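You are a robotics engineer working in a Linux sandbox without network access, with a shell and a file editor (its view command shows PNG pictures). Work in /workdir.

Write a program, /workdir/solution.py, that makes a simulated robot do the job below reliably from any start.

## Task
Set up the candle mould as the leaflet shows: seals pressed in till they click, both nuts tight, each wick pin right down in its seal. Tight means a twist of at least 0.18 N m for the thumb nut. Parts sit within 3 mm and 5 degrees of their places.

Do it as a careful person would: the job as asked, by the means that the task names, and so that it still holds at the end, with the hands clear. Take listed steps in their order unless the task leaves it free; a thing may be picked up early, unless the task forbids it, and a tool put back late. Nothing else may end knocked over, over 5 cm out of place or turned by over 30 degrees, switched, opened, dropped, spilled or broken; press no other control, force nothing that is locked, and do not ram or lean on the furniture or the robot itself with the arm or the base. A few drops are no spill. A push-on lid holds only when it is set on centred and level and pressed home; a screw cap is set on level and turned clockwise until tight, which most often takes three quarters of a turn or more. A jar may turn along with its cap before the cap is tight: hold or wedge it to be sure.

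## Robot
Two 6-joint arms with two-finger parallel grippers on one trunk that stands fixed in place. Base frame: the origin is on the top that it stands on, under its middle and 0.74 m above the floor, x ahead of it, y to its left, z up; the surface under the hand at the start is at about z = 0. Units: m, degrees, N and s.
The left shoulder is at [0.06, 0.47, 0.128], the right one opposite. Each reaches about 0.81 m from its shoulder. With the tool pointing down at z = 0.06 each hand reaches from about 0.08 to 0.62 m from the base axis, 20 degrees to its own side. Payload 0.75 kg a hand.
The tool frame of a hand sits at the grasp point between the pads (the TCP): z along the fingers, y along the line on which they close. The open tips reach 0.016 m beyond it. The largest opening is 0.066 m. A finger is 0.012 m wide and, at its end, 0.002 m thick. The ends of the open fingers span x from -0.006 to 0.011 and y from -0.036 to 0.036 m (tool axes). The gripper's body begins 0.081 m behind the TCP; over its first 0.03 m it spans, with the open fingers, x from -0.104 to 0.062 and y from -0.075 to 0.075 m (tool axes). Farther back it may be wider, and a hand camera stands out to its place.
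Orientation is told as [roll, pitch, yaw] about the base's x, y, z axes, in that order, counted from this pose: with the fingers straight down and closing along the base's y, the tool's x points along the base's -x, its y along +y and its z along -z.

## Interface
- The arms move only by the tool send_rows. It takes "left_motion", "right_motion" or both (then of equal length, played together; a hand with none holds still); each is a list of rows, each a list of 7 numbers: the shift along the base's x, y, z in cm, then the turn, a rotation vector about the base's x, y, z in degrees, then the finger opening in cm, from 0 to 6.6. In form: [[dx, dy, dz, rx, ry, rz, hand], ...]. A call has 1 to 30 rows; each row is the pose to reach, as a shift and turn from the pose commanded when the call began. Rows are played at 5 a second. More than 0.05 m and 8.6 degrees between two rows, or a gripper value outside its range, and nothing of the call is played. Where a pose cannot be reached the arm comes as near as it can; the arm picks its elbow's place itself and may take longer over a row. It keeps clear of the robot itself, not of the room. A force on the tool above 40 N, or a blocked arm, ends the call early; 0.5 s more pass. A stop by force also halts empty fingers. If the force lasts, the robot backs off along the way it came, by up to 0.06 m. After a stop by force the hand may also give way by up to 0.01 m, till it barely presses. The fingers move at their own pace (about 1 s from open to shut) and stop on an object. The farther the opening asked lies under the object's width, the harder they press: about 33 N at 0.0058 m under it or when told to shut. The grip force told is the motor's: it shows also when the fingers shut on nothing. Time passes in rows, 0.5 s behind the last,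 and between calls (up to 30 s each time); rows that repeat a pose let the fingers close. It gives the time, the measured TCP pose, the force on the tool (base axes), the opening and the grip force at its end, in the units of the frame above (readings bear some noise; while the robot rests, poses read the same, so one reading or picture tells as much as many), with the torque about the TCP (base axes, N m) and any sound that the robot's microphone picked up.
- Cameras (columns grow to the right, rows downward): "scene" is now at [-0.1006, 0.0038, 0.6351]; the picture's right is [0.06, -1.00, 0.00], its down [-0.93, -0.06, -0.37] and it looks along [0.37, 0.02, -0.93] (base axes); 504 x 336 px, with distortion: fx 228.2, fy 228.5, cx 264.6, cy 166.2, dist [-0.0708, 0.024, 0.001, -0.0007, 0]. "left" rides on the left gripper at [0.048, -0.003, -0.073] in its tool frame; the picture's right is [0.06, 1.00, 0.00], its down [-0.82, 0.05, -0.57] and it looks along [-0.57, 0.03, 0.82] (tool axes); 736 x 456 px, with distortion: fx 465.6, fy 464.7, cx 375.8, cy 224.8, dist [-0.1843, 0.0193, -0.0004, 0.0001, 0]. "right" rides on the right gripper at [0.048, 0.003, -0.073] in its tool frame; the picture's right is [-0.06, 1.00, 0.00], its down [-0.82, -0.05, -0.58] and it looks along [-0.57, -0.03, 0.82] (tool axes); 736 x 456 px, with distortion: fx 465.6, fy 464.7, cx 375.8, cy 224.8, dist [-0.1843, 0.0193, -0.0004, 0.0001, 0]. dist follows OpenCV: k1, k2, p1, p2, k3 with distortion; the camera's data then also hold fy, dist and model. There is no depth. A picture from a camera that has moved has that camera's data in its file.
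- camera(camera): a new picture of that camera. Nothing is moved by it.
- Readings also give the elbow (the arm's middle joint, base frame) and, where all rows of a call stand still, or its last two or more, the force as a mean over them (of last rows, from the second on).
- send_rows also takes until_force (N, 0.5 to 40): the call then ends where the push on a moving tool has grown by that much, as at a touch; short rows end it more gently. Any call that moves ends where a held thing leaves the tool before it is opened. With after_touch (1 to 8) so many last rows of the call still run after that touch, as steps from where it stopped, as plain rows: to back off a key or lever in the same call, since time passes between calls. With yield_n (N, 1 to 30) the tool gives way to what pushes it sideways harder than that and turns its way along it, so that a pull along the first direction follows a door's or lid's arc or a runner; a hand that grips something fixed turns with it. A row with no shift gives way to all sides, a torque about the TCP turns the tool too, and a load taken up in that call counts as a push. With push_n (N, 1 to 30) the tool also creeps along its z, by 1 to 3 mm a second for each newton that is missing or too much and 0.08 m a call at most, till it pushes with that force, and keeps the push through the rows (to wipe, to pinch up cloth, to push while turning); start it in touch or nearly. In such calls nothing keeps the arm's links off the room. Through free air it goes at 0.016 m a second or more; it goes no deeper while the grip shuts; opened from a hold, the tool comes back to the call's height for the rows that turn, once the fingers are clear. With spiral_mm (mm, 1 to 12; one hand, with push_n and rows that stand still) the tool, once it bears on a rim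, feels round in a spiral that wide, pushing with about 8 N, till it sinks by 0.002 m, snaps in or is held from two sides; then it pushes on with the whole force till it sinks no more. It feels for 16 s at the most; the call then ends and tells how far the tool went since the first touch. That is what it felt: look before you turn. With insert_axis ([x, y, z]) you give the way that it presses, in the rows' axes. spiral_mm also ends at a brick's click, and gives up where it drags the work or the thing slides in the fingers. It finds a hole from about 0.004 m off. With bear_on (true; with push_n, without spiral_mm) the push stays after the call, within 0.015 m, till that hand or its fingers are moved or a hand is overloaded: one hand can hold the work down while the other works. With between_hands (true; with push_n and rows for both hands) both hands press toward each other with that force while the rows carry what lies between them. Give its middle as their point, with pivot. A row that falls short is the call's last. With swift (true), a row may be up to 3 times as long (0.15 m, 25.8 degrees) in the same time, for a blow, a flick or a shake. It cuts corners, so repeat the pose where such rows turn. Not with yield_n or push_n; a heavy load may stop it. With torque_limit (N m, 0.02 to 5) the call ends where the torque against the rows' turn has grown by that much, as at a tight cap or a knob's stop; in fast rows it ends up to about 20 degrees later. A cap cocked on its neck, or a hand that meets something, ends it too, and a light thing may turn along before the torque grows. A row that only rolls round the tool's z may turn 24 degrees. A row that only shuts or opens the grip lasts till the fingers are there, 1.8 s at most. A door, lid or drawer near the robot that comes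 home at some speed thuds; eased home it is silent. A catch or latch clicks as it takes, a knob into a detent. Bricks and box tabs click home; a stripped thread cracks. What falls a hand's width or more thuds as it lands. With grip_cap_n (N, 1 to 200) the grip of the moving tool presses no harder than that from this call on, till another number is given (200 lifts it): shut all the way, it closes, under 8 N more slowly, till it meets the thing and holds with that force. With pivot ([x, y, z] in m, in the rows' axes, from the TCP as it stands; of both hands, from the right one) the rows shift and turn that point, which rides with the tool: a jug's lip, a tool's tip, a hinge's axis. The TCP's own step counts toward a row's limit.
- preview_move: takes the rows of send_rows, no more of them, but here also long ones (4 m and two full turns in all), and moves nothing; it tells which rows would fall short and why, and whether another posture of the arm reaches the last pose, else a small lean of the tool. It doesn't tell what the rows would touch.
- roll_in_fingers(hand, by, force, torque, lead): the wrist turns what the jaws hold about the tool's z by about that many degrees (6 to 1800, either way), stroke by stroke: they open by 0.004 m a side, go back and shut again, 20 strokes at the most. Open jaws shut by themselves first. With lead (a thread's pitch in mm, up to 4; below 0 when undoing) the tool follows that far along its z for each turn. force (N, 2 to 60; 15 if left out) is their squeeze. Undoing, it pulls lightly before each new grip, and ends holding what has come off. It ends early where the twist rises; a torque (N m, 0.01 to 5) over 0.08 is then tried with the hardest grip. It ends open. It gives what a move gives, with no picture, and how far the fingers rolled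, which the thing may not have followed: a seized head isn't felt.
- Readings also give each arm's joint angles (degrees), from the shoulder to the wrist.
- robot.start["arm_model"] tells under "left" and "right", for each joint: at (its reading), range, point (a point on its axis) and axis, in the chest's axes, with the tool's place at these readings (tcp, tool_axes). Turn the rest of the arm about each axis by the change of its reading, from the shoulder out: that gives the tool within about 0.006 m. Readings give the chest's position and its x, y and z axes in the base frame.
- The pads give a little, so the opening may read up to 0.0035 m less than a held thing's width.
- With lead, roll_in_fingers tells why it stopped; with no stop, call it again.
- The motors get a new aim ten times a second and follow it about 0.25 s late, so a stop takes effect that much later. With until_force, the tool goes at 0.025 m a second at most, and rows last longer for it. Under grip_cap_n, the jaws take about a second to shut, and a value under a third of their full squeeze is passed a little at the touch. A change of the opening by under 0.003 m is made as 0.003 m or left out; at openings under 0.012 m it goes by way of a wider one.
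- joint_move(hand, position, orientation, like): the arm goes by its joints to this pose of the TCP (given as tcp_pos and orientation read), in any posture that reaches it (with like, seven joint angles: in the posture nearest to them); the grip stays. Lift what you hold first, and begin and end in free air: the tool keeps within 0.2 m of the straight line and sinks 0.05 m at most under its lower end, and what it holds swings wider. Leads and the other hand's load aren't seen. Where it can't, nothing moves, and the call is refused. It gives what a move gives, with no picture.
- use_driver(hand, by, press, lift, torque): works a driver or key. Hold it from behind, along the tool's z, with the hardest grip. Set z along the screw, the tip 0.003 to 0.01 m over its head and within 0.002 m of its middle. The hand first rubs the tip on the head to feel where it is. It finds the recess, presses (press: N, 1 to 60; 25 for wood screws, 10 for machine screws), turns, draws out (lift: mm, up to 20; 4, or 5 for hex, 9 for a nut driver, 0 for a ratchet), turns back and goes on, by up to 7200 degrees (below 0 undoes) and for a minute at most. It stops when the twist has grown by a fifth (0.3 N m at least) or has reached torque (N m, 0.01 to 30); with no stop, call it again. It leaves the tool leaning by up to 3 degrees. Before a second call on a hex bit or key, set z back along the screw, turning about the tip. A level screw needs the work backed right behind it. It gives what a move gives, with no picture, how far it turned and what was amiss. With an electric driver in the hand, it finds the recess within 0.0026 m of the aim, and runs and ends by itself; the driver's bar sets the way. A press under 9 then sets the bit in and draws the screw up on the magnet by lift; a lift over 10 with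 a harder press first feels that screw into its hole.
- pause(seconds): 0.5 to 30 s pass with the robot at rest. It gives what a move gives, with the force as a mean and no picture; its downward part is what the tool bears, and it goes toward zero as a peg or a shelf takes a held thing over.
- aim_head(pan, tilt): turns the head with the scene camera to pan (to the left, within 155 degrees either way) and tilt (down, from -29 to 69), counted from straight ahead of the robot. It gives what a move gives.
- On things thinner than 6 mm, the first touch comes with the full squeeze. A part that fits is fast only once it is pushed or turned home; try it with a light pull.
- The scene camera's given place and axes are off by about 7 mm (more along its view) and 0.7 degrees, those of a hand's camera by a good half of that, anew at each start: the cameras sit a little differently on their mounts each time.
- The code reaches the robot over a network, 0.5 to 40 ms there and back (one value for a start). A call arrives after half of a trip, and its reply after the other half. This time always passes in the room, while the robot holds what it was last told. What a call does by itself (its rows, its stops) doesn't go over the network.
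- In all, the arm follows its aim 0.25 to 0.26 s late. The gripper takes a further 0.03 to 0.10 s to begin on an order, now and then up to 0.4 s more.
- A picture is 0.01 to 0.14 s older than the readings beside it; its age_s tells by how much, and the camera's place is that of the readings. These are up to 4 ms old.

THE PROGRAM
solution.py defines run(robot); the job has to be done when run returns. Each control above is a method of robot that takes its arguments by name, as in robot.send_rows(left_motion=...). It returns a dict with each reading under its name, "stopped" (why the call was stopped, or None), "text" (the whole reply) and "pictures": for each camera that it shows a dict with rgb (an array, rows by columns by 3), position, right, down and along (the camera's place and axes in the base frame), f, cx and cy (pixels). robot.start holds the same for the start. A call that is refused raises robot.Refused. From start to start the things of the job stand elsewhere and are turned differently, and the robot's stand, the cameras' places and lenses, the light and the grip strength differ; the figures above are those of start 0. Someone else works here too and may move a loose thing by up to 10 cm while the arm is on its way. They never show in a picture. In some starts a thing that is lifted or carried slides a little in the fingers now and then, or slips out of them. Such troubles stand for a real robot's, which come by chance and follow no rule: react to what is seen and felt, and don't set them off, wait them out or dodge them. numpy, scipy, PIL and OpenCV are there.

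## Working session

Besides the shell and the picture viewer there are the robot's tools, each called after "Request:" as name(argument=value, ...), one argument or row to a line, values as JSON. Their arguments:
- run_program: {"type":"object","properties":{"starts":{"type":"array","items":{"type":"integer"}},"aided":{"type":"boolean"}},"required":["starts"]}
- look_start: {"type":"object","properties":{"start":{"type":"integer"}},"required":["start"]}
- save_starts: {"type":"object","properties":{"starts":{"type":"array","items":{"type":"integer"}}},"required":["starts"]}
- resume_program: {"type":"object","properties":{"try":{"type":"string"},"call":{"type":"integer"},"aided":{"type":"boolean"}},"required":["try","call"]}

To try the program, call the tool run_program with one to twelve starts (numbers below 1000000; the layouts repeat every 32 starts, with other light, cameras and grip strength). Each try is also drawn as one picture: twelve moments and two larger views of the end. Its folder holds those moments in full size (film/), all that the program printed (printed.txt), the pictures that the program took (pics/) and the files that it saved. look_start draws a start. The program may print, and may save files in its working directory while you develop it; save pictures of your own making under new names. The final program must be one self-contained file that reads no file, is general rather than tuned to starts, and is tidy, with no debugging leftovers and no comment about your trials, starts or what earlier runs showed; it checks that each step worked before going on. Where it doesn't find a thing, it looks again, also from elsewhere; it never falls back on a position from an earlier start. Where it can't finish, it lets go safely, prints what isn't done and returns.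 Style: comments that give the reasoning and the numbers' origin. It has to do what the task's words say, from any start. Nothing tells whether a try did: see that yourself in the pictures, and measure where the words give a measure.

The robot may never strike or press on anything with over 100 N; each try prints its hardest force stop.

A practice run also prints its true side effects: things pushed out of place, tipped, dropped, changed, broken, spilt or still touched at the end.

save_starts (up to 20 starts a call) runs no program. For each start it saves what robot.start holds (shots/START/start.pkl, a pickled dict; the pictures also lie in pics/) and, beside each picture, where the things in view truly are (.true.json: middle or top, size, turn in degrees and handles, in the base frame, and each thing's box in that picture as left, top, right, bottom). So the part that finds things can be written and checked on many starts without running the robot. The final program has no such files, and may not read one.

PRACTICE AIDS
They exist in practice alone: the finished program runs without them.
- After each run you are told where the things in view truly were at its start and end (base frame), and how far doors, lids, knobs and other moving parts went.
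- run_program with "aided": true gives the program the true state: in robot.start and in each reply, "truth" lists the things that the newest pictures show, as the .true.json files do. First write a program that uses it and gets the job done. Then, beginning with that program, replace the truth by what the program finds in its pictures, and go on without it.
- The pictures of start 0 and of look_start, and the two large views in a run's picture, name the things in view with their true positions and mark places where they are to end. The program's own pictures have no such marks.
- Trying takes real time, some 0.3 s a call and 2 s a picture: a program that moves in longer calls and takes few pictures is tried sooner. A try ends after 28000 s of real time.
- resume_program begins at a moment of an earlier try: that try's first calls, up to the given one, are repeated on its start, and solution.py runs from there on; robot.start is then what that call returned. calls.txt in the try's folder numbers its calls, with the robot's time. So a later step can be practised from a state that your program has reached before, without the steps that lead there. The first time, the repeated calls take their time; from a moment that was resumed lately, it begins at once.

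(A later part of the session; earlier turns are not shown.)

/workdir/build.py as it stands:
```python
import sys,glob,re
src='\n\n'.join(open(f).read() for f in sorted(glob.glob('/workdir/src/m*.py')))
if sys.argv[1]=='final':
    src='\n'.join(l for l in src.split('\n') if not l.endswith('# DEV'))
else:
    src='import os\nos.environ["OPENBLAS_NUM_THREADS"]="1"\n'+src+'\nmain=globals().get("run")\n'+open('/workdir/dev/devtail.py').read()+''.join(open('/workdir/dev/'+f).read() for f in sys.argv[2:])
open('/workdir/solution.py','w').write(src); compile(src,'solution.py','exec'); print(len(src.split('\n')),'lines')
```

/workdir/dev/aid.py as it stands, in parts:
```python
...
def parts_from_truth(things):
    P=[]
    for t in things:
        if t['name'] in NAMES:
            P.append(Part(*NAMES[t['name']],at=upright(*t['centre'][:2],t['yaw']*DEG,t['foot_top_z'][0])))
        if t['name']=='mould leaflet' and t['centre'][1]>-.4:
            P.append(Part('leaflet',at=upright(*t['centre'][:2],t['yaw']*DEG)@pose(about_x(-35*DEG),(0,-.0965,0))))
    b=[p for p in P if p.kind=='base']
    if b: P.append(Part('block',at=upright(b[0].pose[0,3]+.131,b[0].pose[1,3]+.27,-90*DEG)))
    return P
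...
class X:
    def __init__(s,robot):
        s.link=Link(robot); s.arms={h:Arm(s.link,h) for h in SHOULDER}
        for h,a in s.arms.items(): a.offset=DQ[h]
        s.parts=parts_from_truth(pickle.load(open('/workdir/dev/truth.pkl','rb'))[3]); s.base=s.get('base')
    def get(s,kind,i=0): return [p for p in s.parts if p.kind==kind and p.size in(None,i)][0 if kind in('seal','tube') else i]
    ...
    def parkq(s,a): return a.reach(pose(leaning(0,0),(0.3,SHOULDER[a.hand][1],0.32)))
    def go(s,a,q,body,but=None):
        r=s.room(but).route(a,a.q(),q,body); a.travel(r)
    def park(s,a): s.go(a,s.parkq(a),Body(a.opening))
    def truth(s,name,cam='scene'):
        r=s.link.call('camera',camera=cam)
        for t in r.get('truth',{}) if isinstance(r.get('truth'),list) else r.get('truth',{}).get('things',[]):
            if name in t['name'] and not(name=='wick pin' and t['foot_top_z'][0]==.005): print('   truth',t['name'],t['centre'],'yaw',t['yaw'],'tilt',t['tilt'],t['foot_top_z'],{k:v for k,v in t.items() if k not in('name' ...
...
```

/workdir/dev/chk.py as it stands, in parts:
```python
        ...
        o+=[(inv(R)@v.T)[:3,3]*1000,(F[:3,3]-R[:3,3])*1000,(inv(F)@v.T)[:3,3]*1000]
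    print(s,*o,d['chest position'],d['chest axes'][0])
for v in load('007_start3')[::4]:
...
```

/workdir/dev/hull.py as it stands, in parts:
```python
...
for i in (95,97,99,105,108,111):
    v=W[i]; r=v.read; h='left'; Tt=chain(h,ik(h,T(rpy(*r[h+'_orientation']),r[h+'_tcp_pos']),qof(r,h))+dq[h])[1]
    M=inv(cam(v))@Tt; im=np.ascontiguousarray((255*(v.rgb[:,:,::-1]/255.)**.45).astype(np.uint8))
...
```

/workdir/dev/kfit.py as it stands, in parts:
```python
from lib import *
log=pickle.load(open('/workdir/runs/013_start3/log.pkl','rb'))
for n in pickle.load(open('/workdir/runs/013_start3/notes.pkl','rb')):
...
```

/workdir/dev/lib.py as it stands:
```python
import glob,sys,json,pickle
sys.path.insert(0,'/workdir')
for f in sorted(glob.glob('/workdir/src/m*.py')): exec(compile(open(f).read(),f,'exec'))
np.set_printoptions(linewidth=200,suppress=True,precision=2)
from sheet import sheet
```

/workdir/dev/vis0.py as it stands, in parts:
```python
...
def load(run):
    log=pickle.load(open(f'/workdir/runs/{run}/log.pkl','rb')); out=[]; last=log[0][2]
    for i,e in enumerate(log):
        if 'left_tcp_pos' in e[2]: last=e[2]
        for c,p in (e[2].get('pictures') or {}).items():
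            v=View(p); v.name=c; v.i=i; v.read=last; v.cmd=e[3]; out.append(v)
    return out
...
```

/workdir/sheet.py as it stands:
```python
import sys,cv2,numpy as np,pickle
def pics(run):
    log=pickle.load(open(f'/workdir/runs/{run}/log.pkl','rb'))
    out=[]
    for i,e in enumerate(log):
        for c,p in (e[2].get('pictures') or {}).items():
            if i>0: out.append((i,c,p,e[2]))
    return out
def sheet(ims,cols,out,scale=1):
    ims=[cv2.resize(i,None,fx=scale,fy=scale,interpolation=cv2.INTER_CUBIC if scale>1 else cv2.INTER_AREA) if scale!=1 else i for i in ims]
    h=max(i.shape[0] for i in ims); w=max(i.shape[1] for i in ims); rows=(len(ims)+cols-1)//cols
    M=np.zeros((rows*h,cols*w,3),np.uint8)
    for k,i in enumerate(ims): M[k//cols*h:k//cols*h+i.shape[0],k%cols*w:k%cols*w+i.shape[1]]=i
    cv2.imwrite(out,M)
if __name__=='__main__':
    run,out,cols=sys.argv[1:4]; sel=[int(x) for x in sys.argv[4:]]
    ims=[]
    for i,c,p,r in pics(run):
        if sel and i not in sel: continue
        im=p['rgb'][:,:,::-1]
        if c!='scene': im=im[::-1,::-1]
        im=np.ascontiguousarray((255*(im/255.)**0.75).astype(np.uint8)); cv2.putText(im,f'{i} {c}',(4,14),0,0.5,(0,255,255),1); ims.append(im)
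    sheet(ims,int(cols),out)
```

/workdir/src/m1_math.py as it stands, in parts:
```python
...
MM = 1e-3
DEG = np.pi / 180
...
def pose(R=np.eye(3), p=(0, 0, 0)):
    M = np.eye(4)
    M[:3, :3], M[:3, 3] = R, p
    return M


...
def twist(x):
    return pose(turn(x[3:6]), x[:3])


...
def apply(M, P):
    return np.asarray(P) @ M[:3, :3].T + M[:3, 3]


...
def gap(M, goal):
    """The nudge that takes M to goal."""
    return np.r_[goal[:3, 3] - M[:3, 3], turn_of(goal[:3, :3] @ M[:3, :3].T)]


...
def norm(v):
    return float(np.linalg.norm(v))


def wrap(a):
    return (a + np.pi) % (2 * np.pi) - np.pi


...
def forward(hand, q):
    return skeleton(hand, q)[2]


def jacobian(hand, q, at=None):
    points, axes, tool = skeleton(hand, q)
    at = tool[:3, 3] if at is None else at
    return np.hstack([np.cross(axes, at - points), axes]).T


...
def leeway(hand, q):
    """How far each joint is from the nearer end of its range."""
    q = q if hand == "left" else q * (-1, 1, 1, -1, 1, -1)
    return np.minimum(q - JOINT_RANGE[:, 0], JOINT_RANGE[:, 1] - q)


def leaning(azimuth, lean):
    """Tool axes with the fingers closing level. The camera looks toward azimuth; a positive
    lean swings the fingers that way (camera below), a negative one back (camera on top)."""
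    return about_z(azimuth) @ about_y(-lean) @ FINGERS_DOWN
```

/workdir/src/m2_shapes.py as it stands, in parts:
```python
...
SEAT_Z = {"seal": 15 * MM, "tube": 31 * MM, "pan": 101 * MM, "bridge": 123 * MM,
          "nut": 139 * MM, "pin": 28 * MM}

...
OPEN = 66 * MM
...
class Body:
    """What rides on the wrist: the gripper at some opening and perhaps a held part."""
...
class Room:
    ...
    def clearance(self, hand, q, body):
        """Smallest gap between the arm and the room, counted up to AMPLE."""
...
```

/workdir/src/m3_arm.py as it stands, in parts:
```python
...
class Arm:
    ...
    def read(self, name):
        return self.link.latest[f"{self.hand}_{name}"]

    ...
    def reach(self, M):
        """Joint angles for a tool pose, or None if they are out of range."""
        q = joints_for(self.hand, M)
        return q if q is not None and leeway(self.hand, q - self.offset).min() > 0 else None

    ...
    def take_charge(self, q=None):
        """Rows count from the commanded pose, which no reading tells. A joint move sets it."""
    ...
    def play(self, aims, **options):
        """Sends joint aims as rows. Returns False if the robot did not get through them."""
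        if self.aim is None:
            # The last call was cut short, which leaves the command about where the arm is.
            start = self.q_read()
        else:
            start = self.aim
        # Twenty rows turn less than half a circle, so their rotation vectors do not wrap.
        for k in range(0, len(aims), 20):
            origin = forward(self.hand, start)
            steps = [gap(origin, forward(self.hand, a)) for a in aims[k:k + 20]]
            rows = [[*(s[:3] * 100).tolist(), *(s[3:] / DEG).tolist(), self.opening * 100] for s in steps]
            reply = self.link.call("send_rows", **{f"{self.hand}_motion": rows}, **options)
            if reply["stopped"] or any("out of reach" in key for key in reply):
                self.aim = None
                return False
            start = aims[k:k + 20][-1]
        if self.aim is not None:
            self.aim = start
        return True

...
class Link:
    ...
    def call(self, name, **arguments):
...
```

Request:
resume_program(
  try="018_start3",
  call=311,
  aided=true,
)

```text
start 3: the program ran to its end; ended at 385 s after 19 calls; force stops 0; side effects: mould pin is still touched; picture: runs/019_start3/film.png
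truly, at the start (base frame, m): small mould tube middle [0.186, -0.037, 0.038], turned 42.0 degrees; medium mould tube middle [0.362, 0.322, 0.038], turned -71.0 degrees; large mould tube middle [0.504, 0.338, 0.038], turned -180.0 degrees; pouring pan middle [0.093, -0.201, 0.011], turned -63.0 degrees; wick bridge middle [0.332, -0.279, 0.008], turned -75.0 degrees; wick pin middle [0.436, 0.284, 0.072], turned -90.0 degrees; wick pin middle [0.436, 0.24, 0.072], turned -90.0 degrees; wick pin middle [0.436, 0.194, 0.072], turned -90.0 degrees; small seal middle [0.366, 0.173, 0.014], turned -88.0 degrees; medium seal middle [0.278, 0.397, 0.014], turned 4.0 degrees; large seal middle [0.257, 0.154, 0.014], turned 137.0 degrees; thumb nut middle [0.432, -0.175, 0.008], turned 72.0 degrees; thumb nut middle [0.407, -0.365, 0.008], turned -162.0 degrees; mould base middle [0.305, -0.03, 0.076], turned -90.0 degrees; mould leaflet middle [0.604, 0.032, 0.133], turned -89.0 degrees
truly, at the end (base frame, m): small mould tube middle [0.305, 0.026, 0.069], turned -36.0 degrees; medium mould tube middle [0.305, -0.023, 0.069], turned -128.0 degrees; large mould tube middle [0.305, -0.08, 0.069], turned 165.0 degrees; pouring pan middle [0.305, -0.03, 0.112], turned -90.0 degrees; wick bridge middle [0.305, -0.03, 0.131], turned -90.0 degrees; wick pin middle [0.436, 0.284, 0.072], turned -90.0 degrees; wick pin middle [0.436, 0.24, 0.072], turned -90.0 degrees; wick pin middle [0.304, -0.08, 0.093], turned 129.0 degrees; small seal middle [0.305, 0.026, 0.029], turned -130.0 degrees; medium seal middle [0.305, -0.023, 0.029], turned -40.0 degrees; large seal middle [0.305, -0.08, 0.029], turned 150.0 degrees; thumb nut middle [0.432, -0.175, 0.008], turned 72.0 degrees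; mould base middle [0.305, -0.03, 0.076], turned -90.0 degrees; mould leaflet middle [0.604, 0.032, 0.133], turned -89.0 degrees
  touch miss [0.05 0.24 0.04] [-0.13 -0.04  0.07] F [1.3, -0.9, 4.9] open 0.0 23.2 t 375.2
   truth wick pin [0.305, -0.08, 0.101] yaw 128.0 tilt 2 [0.034, 0.167] {}
   F 3 miss [ 0.64  0.54 -6.77] [0.67 0.19 0.03] F [0.6, -0.5, 4.3] open 0.0 23.2 t 376.6
   truth wick pin [0.304, -0.08, 0.093] yaw 129.0 tilt 0 [0.026, 0.159] {}
   F 6 miss [ 0.34  0.24 -5.58] [0.51 0.17 0.  ] F [1.6, -1.8, 9.4] open 0.0 22.7 t 378.5
   truth wick pin [0.304, -0.08, 0.093] yaw 129.0 tilt 0 [0.026, 0.159] {}
   F 10 miss [-0.26  0.25 -4.18] [0.51 0.17 0.1 ] F [3.3, -3.7, 13.4] open 0.0 23.2 t 380.7
   truth wick pin [0.304, -0.08, 0.093] yaw 129.0 tilt 0 [0.026, 0.159] {}
   F 15 miss [ 0.25  0.75 -2.99] [0.01 0.37 0.26] F [-1.7, 2.3, 19.9] open 0.0 23.2 t 382.9
   truth wick pin [0.304, -0.08, 0.093] yaw 129.0 tilt 0 [0.026, 0.159] {}
   F 22 miss [ 0.44 -1.55 -1.69] [-0.25  0.39  0.22] F [3.7, -3.7, 29.1] open 0.0 22.7 t 385.2
   truth wick pin [0.304, -0.08, 0.093] yaw 129.0 tilt 0 [0.026, 0.159] {}
REFUSED send_rows row 1 steps farther than a row can; nothing moved
Traceback (most recent call last):
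  File "solution.py", line 592, in call
    reply = getattr(self.robot, name)(**arguments)
  File "solution.py", line 686, in g
    try: r=f(**k)
           ~^^^^^
Refused: row 1 steps farther than a row can; nothing moved

The above exception was the direct cause of the following exception:

Traceback (most recent call last):
  File "solution.py", line 695, in run
    try: main(rec)
         ~~~~^^^^^
  File "solution.py", line 798, in main
    a.glide(raised(M,.03)); x.truth('wick pin','right')
    ~~~~~~~^^^^^^^^^^^^^^^
  File "solution.py", line 549, in glide
    self.move(self.line(goal, step))
    ~~~~~~~~~^^^^^^^^^^^^^^^^^^^^^^^
  File "solution.py", line 512, in move
    done, heading = self.follow(path)
                    ~~~~~~~~~~~^^^^^^
  File "solution.py", line 506, in follow
    done = self.play(aims + aims[-1:] * hold, **options)
  File "solution.py", line 479, in play
    reply = self.link.call("send_rows", **{f"{self.hand}_motion": rows}, **options)
  File "solution.py", line 594, in call
    raise Trouble(f"{name} was refused: {refusal}") from refusal
<run_path>.Trouble: send_rows was refused: row 1 steps farther than a row can; nothing moved
real 54 cpu 1 calls 20
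```

```bash
cd /workdir && python3 - <<'E'
import pickle,cv2,numpy as np
from sheet import sheet
ims=[]
for s in range(0,32,2):
    d=pickle.load(open(f'shots/{s}/start.pkl','rb')); im=np.ascontiguousarray(d['pictures']['scene']['rgb'][:,:,::-1]); cv2.putText(im,str(s),(4,330),0,.6,(0,255,255),1); ims.append(im)
    print(s,d['left_tcp_pos'],d['right_tcp_pos'],d['head pan, tilt'],d['pictures']['scene']['position'])
sheet(ims,4,'v/a.png')
E
```

```text
0 [0.3256, 0.1365, 0.2481] [0.3955, -0.4699, 0.243] [3.7, 68.2] [-0.1006  0.0038  0.6351]
2 [0.3161, 0.2737, 0.3287] [0.2869, -0.035, 0.2469] [2.5, 60.5] [-0.09    0.0031  0.6438]
4 [0.3302, 0.1249, 0.2474] [0.3292, -0.1251, 0.2472] [-0.7, 61.1] [-0.0907 -0.0009  0.6431]
6 [0.3044, 0.179, 0.2484] [0.3499, -0.0525, 0.2466] [0.9, 50.0] [-0.0777  0.0012  0.658 ]
8 [0.2708, 0.0993, 0.284] [0.326, -0.1346, 0.2479] [-4.7, 64.7] [-0.0957 -0.0053  0.639 ]
10 [0.3033, 0.1827, 0.3006] [0.3456, -0.0714, 0.2471] [-10.7, 54.7] [-0.0842 -0.0144  0.6513]
12 [0.2999, 0.1864, 0.2487] [0.3492, -0.0535, 0.2466] [-0.2, 52.7] [-8.060e-02 -4.000e-04  6.541e-01]
14 [0.3417, 0.0877, 0.2475] [0.3277, -0.131, 0.2692] [2.8, 60.2] [-0.0896  0.0034  0.6443]
16 [0.3476, 0.2317, 0.2487] [0.281, -0.0666, 0.2674] [-1.9, 65.6] [-0.0968 -0.0021  0.6379]
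18 [0.3253, 0.137, 0.2479] [0.3194, -0.1487, 0.248] [-10.2, 68.8] [-0.102  -0.0105  0.6346]
20 [0.3362, 0.1062, 0.2715] [0.2977, -0.1902, 0.288] [-2.5, 52.7] [-0.0806 -0.0035  0.6541]
22 [0.3255, 0.1373, 0.2484] [0.3424, -0.0869, 0.2471] [2.1, 58.0] [-0.0869  0.0026  0.647 ]
24 [0.3143, 0.1604, 0.2481] [0.3186, -0.1508, 0.2488] [6.3, 56.1] [-0.0817  0.0087  0.6442]
26 [0.3244, 0.2635, 0.2875] [0.2795, -0.0696, 0.2684] [3.5, 59.6] [-0.0889  0.0043  0.645 ]
28 [0.2793, 0.2179, 0.3203] [0.2848, -0.0495, 0.2687] [-0.4, 60.3] [-8.97e-02 -5.00e-04  6.44e-01]
30 [0.3022, 0.1839, 0.2774] [0.3427, -0.0854, 0.2469] [-6.3, 60.0] [-0.0897 -0.0077  0.6445]
```

View /workdir/v/a.png

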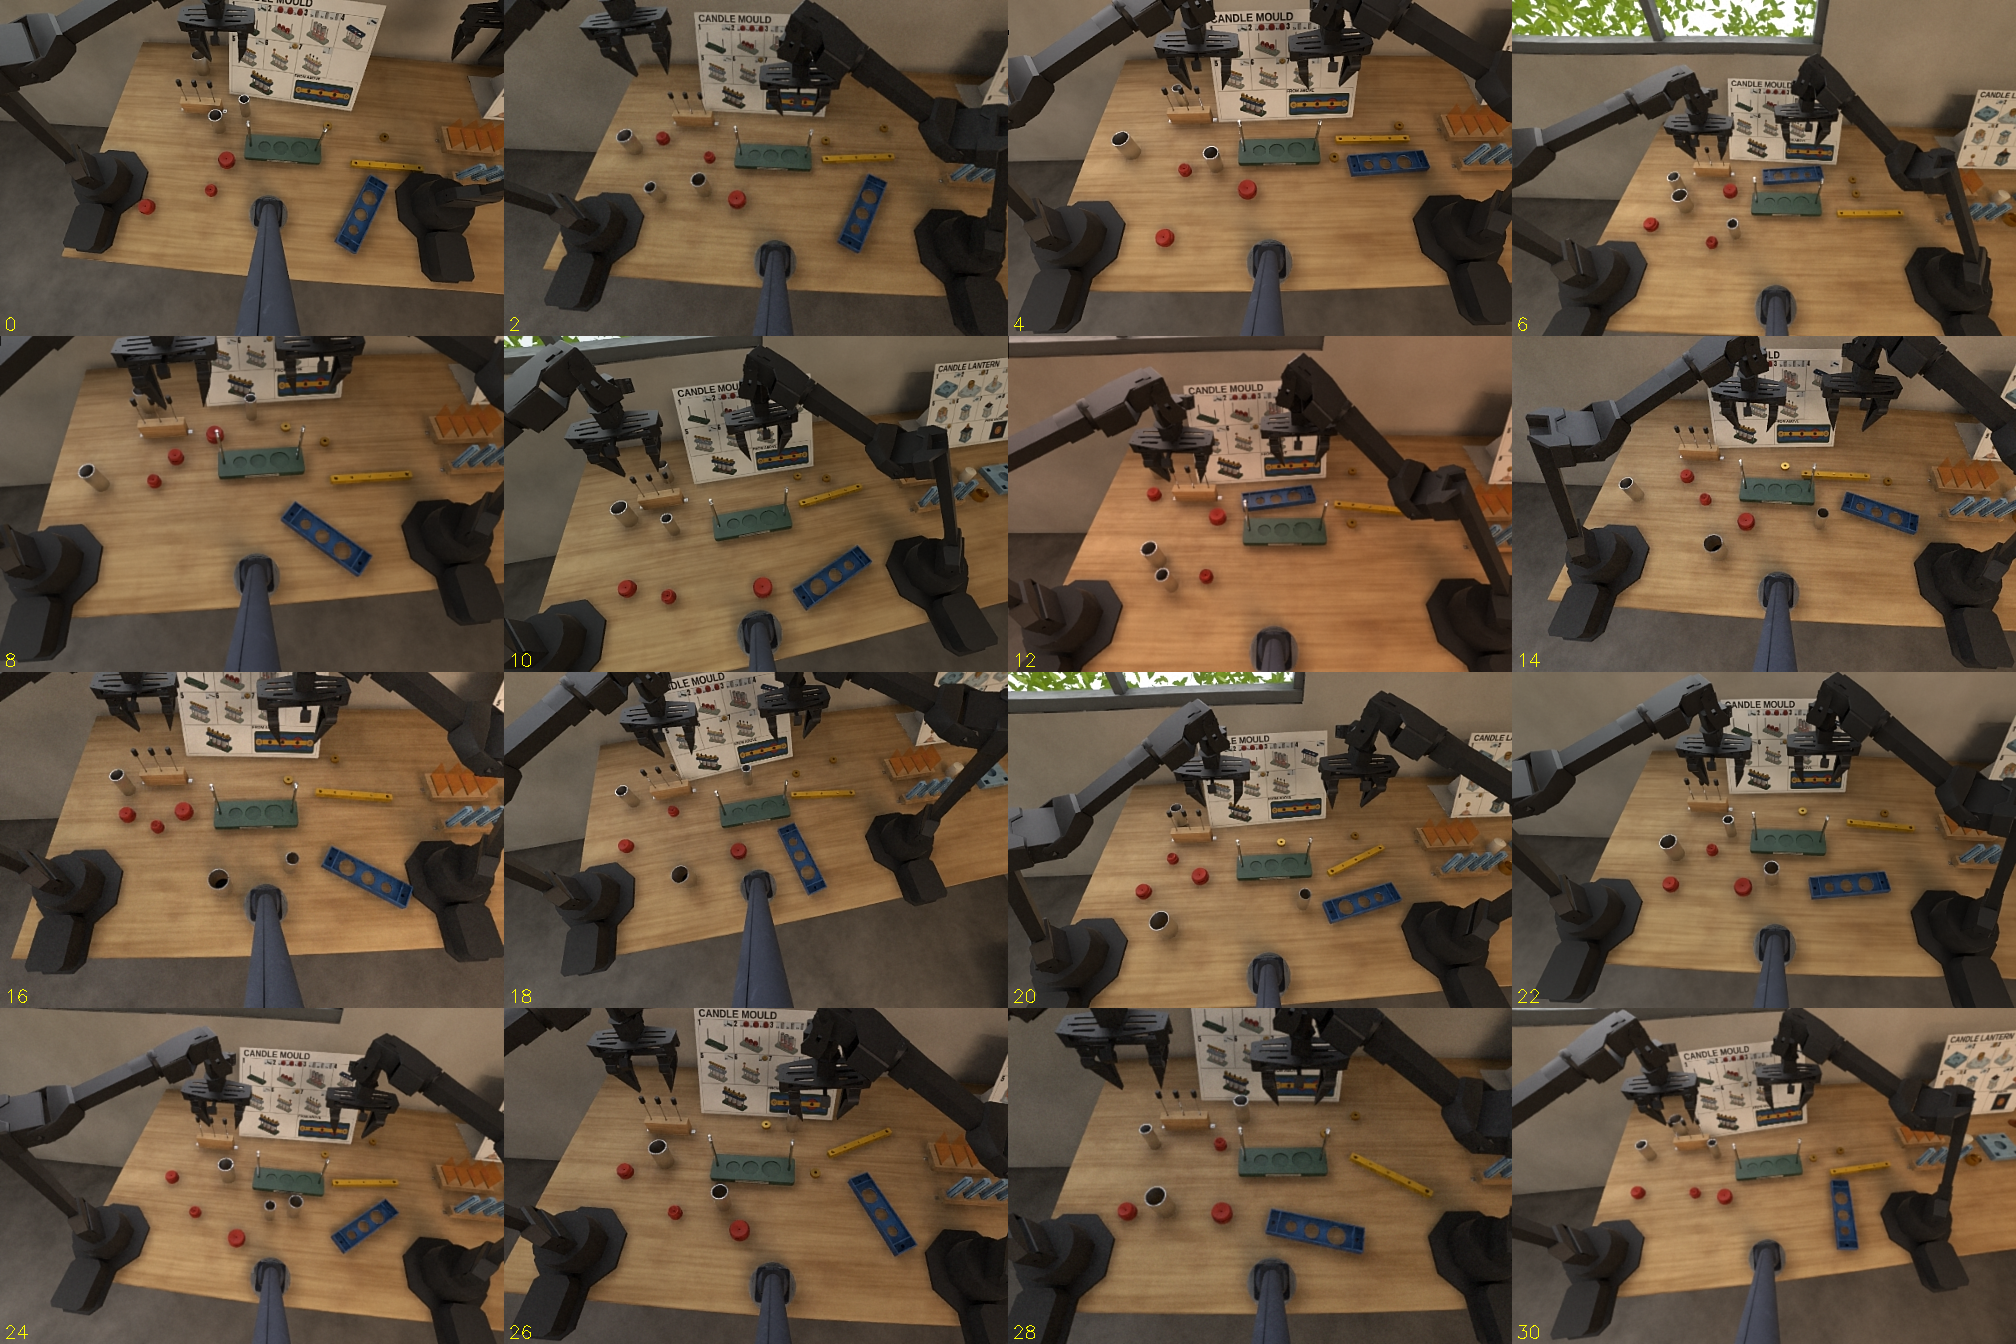

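```bash
cd /workdir && python3 - <<'E'
from sheet import *
for r in('013_start3','014_start3','015_start3','016_start3'):
    print(r,[(i,c[0]) for i,c,p,_ in pics(r)])
E
python3 - <<'E'
import sys; sys.path.insert(0,'/workdir')
from sheet import *
P=[(i,c,p) for i,c,p,_ in pics('013_start3') if c!='scene']
ims=[]
for i,c,p in P:
    im=np.ascontiguousarray(p['rgb'][:,:,::-1]); cv2.putText(im,f'{i} {c}',(4,30),0,1,(0,255,255),2); ims.append(im)
print(len(ims)); sheet(ims,6,'/workdir/v/a.png',.45)
E
```

```text
013_start3 [(5, 'l'), (15, 'l'), (17, 'l'), (20, 'l'), (30, 'l'), (33, 'l'), (35, 'l'), (37, 'l'), (39, 'l'), (41, 'l'), (44, 'l'), (46, 'l'), (47, 's'), (50, 'l'), (56, 'l'), (58, 'l'), (61, 'l'), (70, 'l'), (73, 'l'), (75, 'l'), (77, 'l'), (79, 'l'), (81, 'l'), (84, 'l'), (86, 'l'), (87, 's'), (89, 'l'), (95, 'l'), (97, 'l'), (100, 'l'), (102, 'l'), (105, 'l'), (107, 'l'), (109, 'l'), (111, 'l'), (113, 'l'), (116, 'l'), (118, 'l'), (119, 's'), (121, 'l'), (125, 'l'), (127, 'l'), (130, 'l'), (136, 'l'), (139, 'l'), (141, 'l'), (143, 'l'), (146, 'l'), (148, 'l'), (149, 's'), (151, 'l'), (160, 'l'), (162, 'l'), (165, 'l'), (175, 'l'), (178, 'l'), (180, 'l'), (182, 'l'), (185, 'l'), (187, 'l'), (188, 's'), (190, 'l'), (196, 'l'), (198, 'l'), (201, 'l'), (211, 'l'), (214, 'l'), (216, 'l'), (218, 'l'), (221, 'l'), (223, 'l'), (224, 's')]
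014_start3 [(4, 'l'), (13, 'l'), (15, 'l'), (18, 'l'), (27, 'l'), (29, 'l'), (31, 'l'), (36, 'l'), (38, 'l'), (41, 'l'), (48, 'l'), (50, 'l'), (52, 'l'), (56, 'l'), (58, 'l'), (61, 'l'), (75, 'l'), (77, 'l'), (79, 'l'), (91, 'l'), (93, 'l'), (97, 'l'), (107, 'l'), (109, 'l'), (112, 'r'), (117, 'r'), (119, 'r'), (122, 'r'), (127, 'r'), (128, 's')]
015_start3 [(12, 'r'), (13, 'l'), (21, 'r'), (23, 'r'), (25, 'r'), (26, 's'), (27, 'l'), (29, 'r'), (34, 'r'), (36, 'r'), (39, 'r'), (49, 'r'), (50, 'l'), (55, 'r'), (57, 'r'), (59, 'r'), (60, 's'), (61, 'l')]
016_start3 [(4, 'r'), (9, 'r'), (11, 'r'), (14, 'r'), (18, 'r'), (20, 'r'), (22, 'r'), (24, 'r'), (26, 'r'), (28, 'r'), (30, 'r')]
66
```

View /workdir/v/a.png

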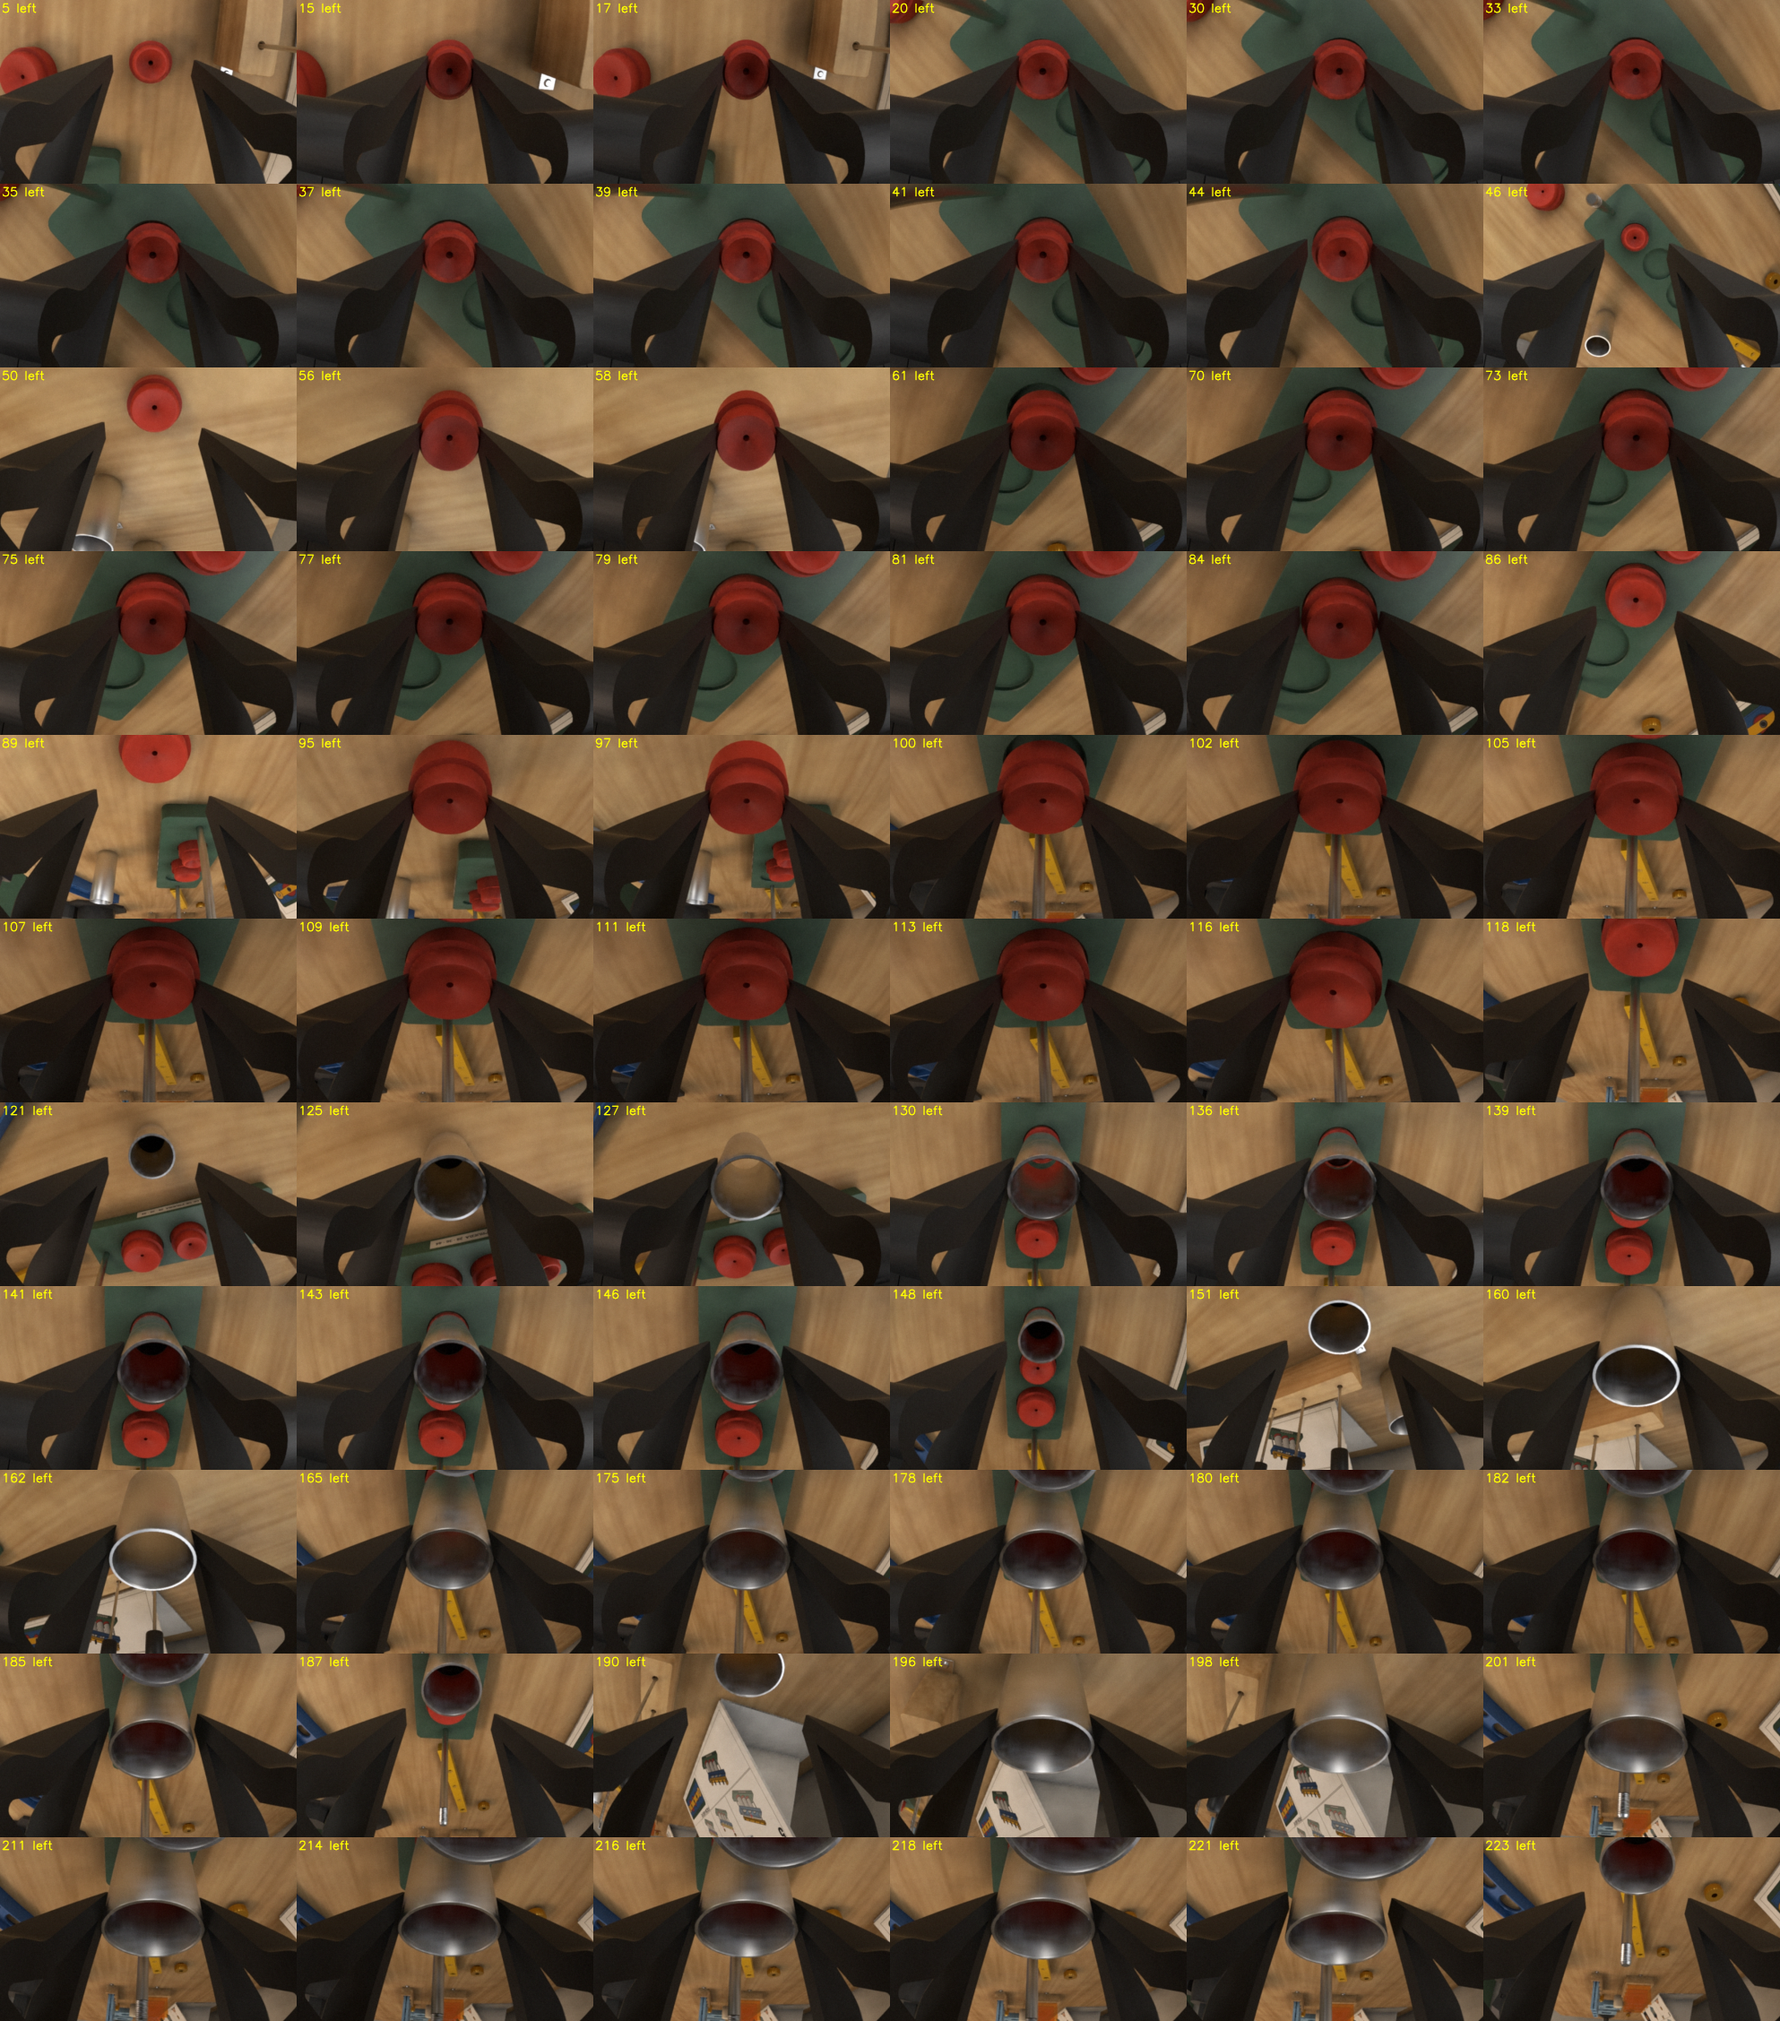

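```bash
cd /workdir && python3 - <<'E'
import sys; sys.path.insert(0,'/workdir')
from sheet import *
ims=[]
for r,sel in(('014_start3',(112,117,122,127)),('015_start3',(12,21,25,29,34,39,49,55)),('016_start3',(4,9,14,20))):
  for i,c,p,_ in pics(r):
    if i in sel:
      im=np.ascontiguousarray(p['rgb'][:,:,::-1]); cv2.putText(im,f'{r[:3]} {i} {c}',(4,30),0,1,(0,255,255),2); ims.append(im)
sheet(ims,4,'/workdir/v/a.png',.68)
import pickle
T=pickle.load(open('dev/truth.pkl','rb'))
known=('seal','mould tube','pouring pan','wick','thumb nut','mould base','mould leaflet')
import collections
D=collections.defaultdict(list)
for s in range(32):
    for t in T[s]:
        if not any(k in t['name'] for k in known) or t['centre'][1]<-.42: D[t['name']].append(t['centre']+t['size']+[t['foot_top_z'][1]])
for k,v in D.items(): v=np.array(v); print(k,len(v),v.min(0),v.max(0))
C=[pickle.load(open(f'shots/{s}/start.pkl','rb')) for s in range(32)]
print(np.ptp([c['chest position'] for c in C],axis=0),np.ptp([c['chest axes'] for c in C],axis=0).max())
print(np.min([c[h+'_tcp_pos'] for c in C for h in('left','right')],0),np.max([np.abs(c[h+'_orientation']) for c in C for h in('left','right')],0))
E
```

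```text
amber pane 4 [ 0.285 -0.608  0.044  0.071  0.003  0.078  0.083] [ 0.385 -0.51   0.044  0.071  0.003  0.078  0.083]
grooved post 16 [ 0.255 -0.607  0.055  0.016  0.016  0.1    0.105] [ 0.255 -0.461  0.055  0.016  0.016  0.1    0.105]
[0.0005 0.0005 0.0004] 0.0004
[ 0.2704 -0.4704  0.2414] [1.3 0.8 0.4]
```

View /workdir/v/a.png

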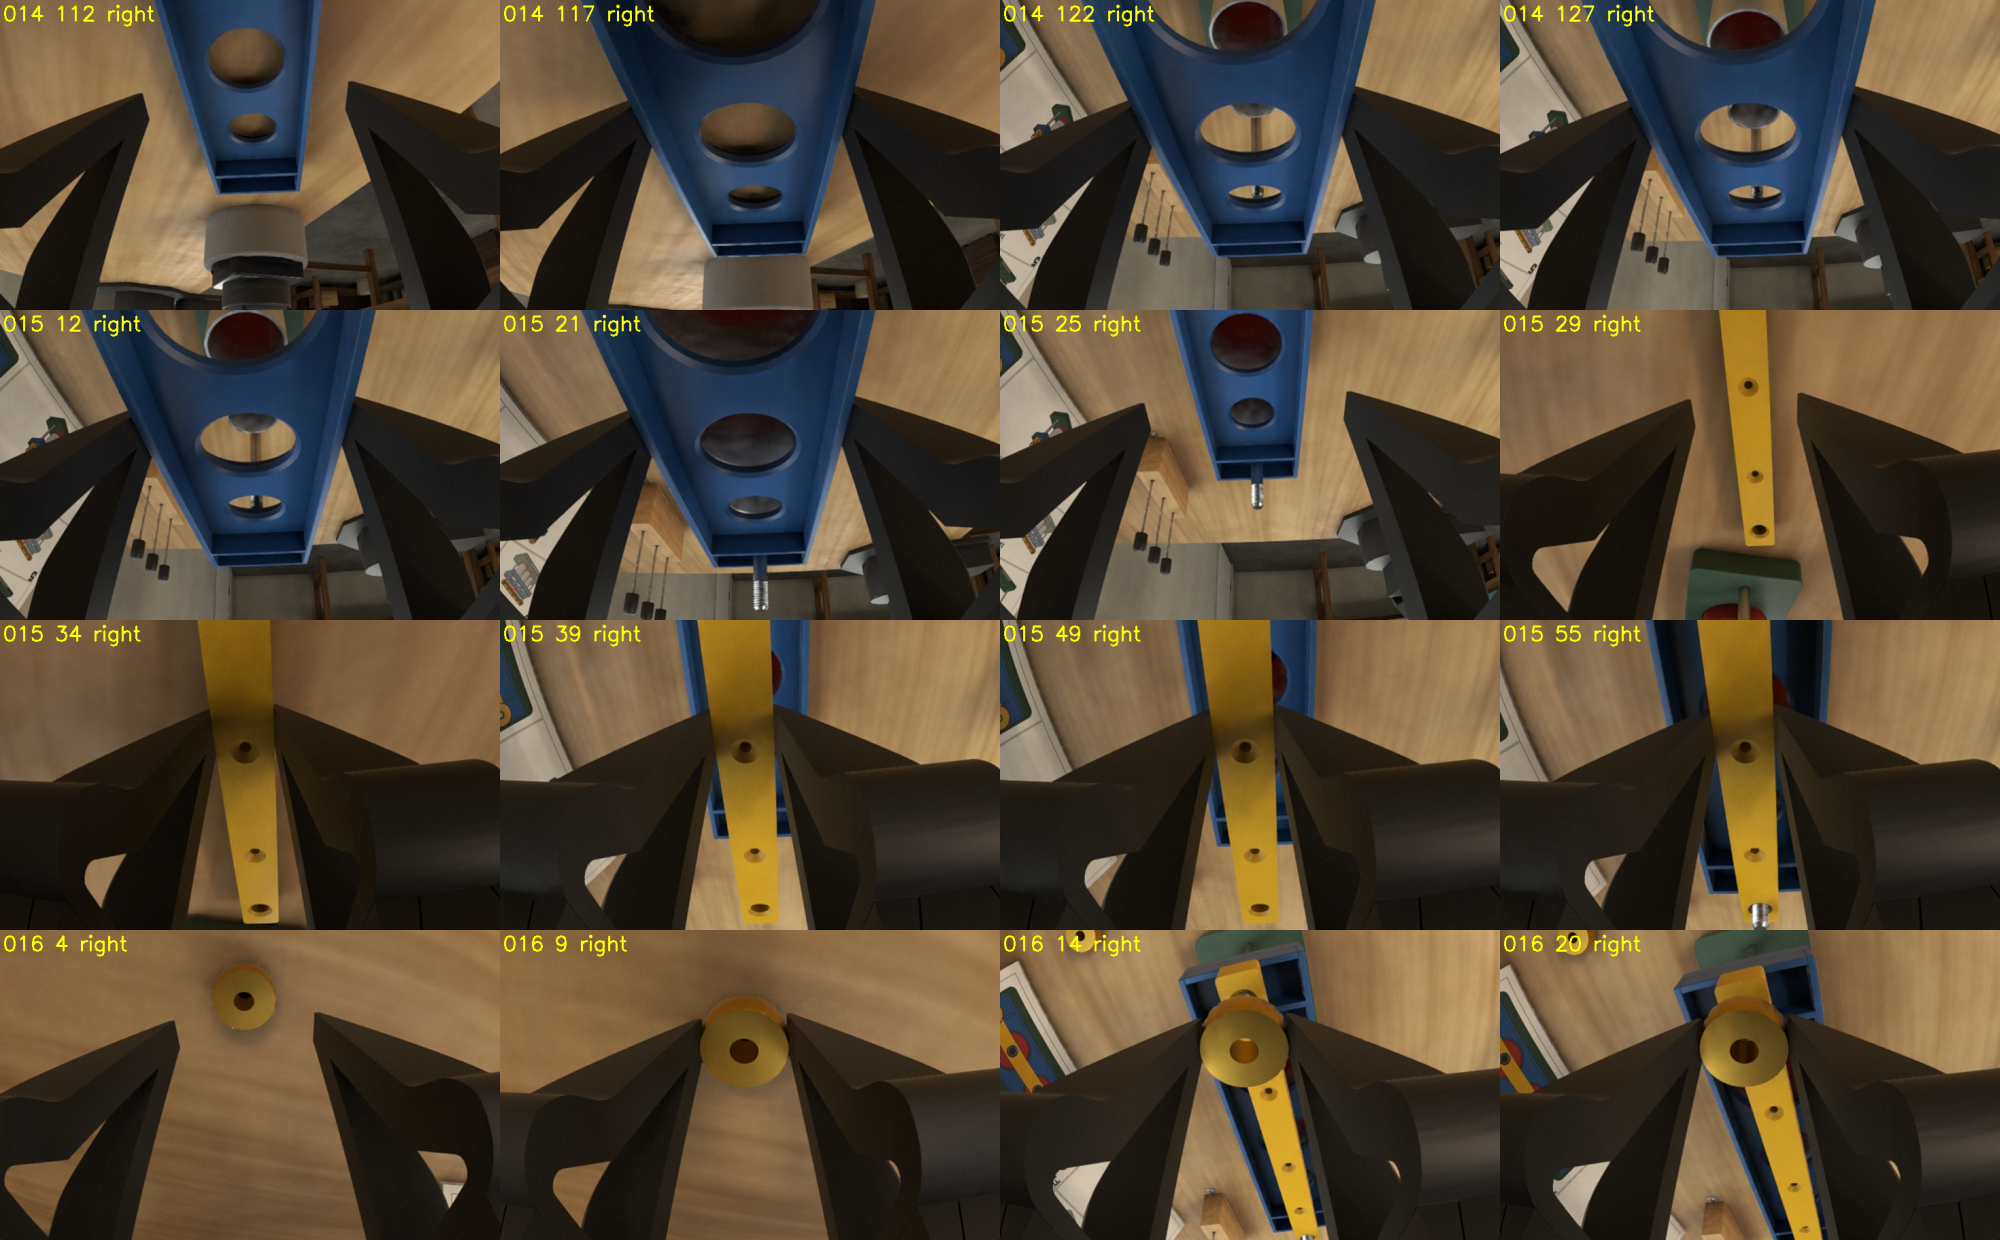

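```bash
cd /workdir && python3 - <<'E'
import re
s=open('src/m3_arm.py').read()
old=s[s.index('        # Twenty rows turn less'):s.index('        if self.aim is not None:\n            self.aim = start')]
new='''        # send_rows refuses steps over 5 cm or 8.6 degrees (24 for a pure roll); those are split.
        steps = []
        for a, b in zip([start] + aims, aims):
            d = gap(forward(self.hand, a), forward(self.hand, b))
            widest = 23 * DEG if np.allclose(a[:5], b[:5]) else 8 * DEG
            n = int(max(norm(d[:3]) / 0.047, norm(d[3:]) / widest)) + 1
            steps += [a + (b - a) * k / n for k in range(1, n + 1)]
        # Twenty rows turn less than half a circle, so their rotation vectors do not wrap.
        for k in range(0, len(steps), 20):
            origin = forward(self.hand, start)
            shifts = [gap(origin, forward(self.hand, a)) for a in steps[k:k + 20]]
            rows = [[*(s[:3] * 100).tolist(), *(s[3:] / DEG).tolist(), self.opening * 100] for s in shifts]
            reply = self.link.call("send_rows", **{f"{self.hand}_motion": rows}, **options)
            if reply["stopped"] or any("out of reach" in key for key in reply):
                self.aim = None
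                return False
            start = steps[k:k + 20][-1]
'''
s=s.replace(old,new); open('src/m3_arm.py','w').write(s)
s=open('src/m2_shapes.py').read().replace('"pin": 28 * MM}','"pin": 26 * MM}'); open('src/m2_shapes.py','w').write(s)
E
cat > dev/x10.py <<'E'
MOUNT={'left':twist(np.array([0.0478,-0.0028,-0.0733,-0.4902,-0.4614,1.4596])),'right':twist(np.array([0.0476,0.0029,-0.0722,-0.4691,-0.4979,1.5744]))}
def vantages(arm,target,distance,room,leans):
    out=[]; body=Body(OPEN)
    for az in range(0,360,20):
        for lean in leans:
            R=leaning(az*DEG,lean*DEG); M=pose(R,np.array(target)-apply(pose(R)@MOUNT[arm.hand],distance*np.array([0,-.15,1])))
            q=arm.reach(M)
            if q is None or (leeway(arm.hand,q)<np.array([6,5,15,30,10,8])*DEG).any(): continue
            if apply(M,body.corners)[:,2].min()<.185 or room.clearance(arm.hand,q,body)<.039: continue
            out.append((q,lean))
    return out
def design(arm,C,B,n):
    H=np.diag(1/np.array([2*DEG]*6+[.01,.01,2*DEG])**2); rows=[]
    for q,_ in C:
        J=np.c_[jacobian(arm.hand,q,B[:3,3]),np.eye(6)[:,[0,1,5]]]/np.array([.0005]*3+[.15*DEG]*3)[:,None]; rows.append(J.T@J)
    out=[]
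    for _ in range(n):
        k=max((k for k in range(len(C)) if k not in out),key=lambda k:np.linalg.slogdet(H+rows[k])[1]); H=H+rows[k]; out.append(k)
    return [C[k][0] for k in out]
def plan_looks(x,a):
    room=x.room(); B=x.base.pose; C=vantages(a,apply(B,(0,0,.03)),.3,room,(-60,-45,-30,-15,0,10)); Q=design(a,C,B,5)
    for t in ([(.12,.17),(.43,.2),(.36,.45)] if a.hand=='left' else [(.12,-.2),(.43,-.24)]):
        c=vantages(a,(*t,0),.4,room,(-35,-25,-15,-5))
        if c: Q.append(min(c,key=lambda c:abs(c[1]+25)/20+norm(c[0][3:]-[0,1.5,0]))[0])
        else: print('no vantage',t)
    out=[]; q=x.parkq(a)
    while Q:
        k=min(range(len(Q)),key=lambda k:norm(Q[k]-q)); q=Q.pop(k); out.append(q)
    return out,len(C)
def main(robot):
    x=X(robot)
    for a in x.arms.values(): a.offset=np.zeros(6)
    T=pickle.load(open('/workdir/dev/truth.pkl','rb'))[int(os.getcwd().split('start')[-1])%32]
    x.parts=parts_from_truth(T); x.base=x.get('base')
    for a in x.arms.values(): a.take_charge()
    for a in x.arms.values(): x.park(a)
    x.link.call('aim_head',pan=0,tilt=58); x.link.call('camera',camera='scene')
    for a in x.arms.values():
        for q in plan_looks(x,a)[0]:
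            x.go(a,q,Body(OPEN)); x.link.call('camera',camera=a.hand)
        x.park(a)
    x.link.call('camera',camera='scene')
E
cat > dev/t2.py <<'E'
from lib import *
import os
exec(open('/workdir/dev/aid.py').read()); exec(open('/workdir/dev/x10.py').read())
class R: start={}
x=X(R())
for s in range(0,32,3):
    x.parts=parts_from_truth(pickle.load(open('/workdir/dev/truth.pkl','rb'))[s]); x.base=x.get('base')
    for a in x.arms.values():
        a.offset=np.zeros(6); Q,n=plan_looks(x,a); print(s,a.hand,n,len(Q))
        if s==0: print((np.array(Q)/DEG).round())
E
cd dev; time python3 t2.py; cd ..; python3 build.py dev aid.py x10.py
```

```text
833 linesTraceback (most recent call last):
  File "/workdir/dev/t2.py", line 7, in <module>
    x.parts=parts_from_truth(pickle.load(open('/workdir/dev/truth.pkl','rb'))[s]); x.base=x.get('base')
                                                                                          ~~~~~^^^^^^^^
  File "<string>", line 20, in get
IndexError: list index out of range

real	0m1.377s
user	0m0.853s
sys	0m0.186s
```

```bash
cd /workdir && python3 - <<'E'
import pickle,collections
T=pickle.load(open('dev/truth.pkl','rb'))
for s in range(32):
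    n=collections.Counter(t['name'] for t in T[s]); print(s,len(T[s]),'base' if 'mould base' in n else 'NOBASE',end='; ')
s=open('dev/x10.py').read()
s=s.replace("""x.parts=parts_from_truth(T); x.base=x.get('base')""","x.parts=parts_from_truth(T)")
s=s.replace("""tilt=58); x.link.call('camera',camera='scene')""","""tilt=58); r=x.link.call('camera',camera='scene'); x.parts=parts_from_truth(r['truth'] if isinstance(r['truth'],list) else r['truth']['things']); x.base=x.get('base')""")
open('dev/x10.py','w').write(s)
E
sed -i 's/range(0,32,3)/(0,1,2,4,5)/' dev/t2.py; cd dev; time python3 t2.py; cd ..; python3 build.py dev aid.py x10.py
```

```text
0 16 NOBASE; 1 16 base; 2 15 base; 3 15 base; 4 15 base; 5 16 NOBASE; 6 15 base; 7 16 NOBASE; 8 15 base; 9 16 NOBASE; 10 15 base; 11 15 base; 12 15 base; 13 15 base; 14 16 base; 15 15 base; 16 15 base; 17 16 base; 18 15 base; 19 15 base; 20 16 base; 21 15 base; 22 15 base; 23 16 base; 24 15 base; 25 16 NOBASE; 26 16 base; 27 15 base; 28 15 base; 29 15 base; 30 15 base; 31 15 base; 833 linesTraceback (most recent call last):
  File "/workdir/dev/t2.py", line 7, in <module>
    x.parts=parts_from_truth(pickle.load(open('/workdir/dev/truth.pkl','rb'))[s]); x.base=x.get('base')
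                                                                                          ~~~~~^^^^^^^^
  File "<string>", line 20, in get
IndexError: list index out of range

real	0m1.087s
user	0m0.742s
sys	0m0.142s
```

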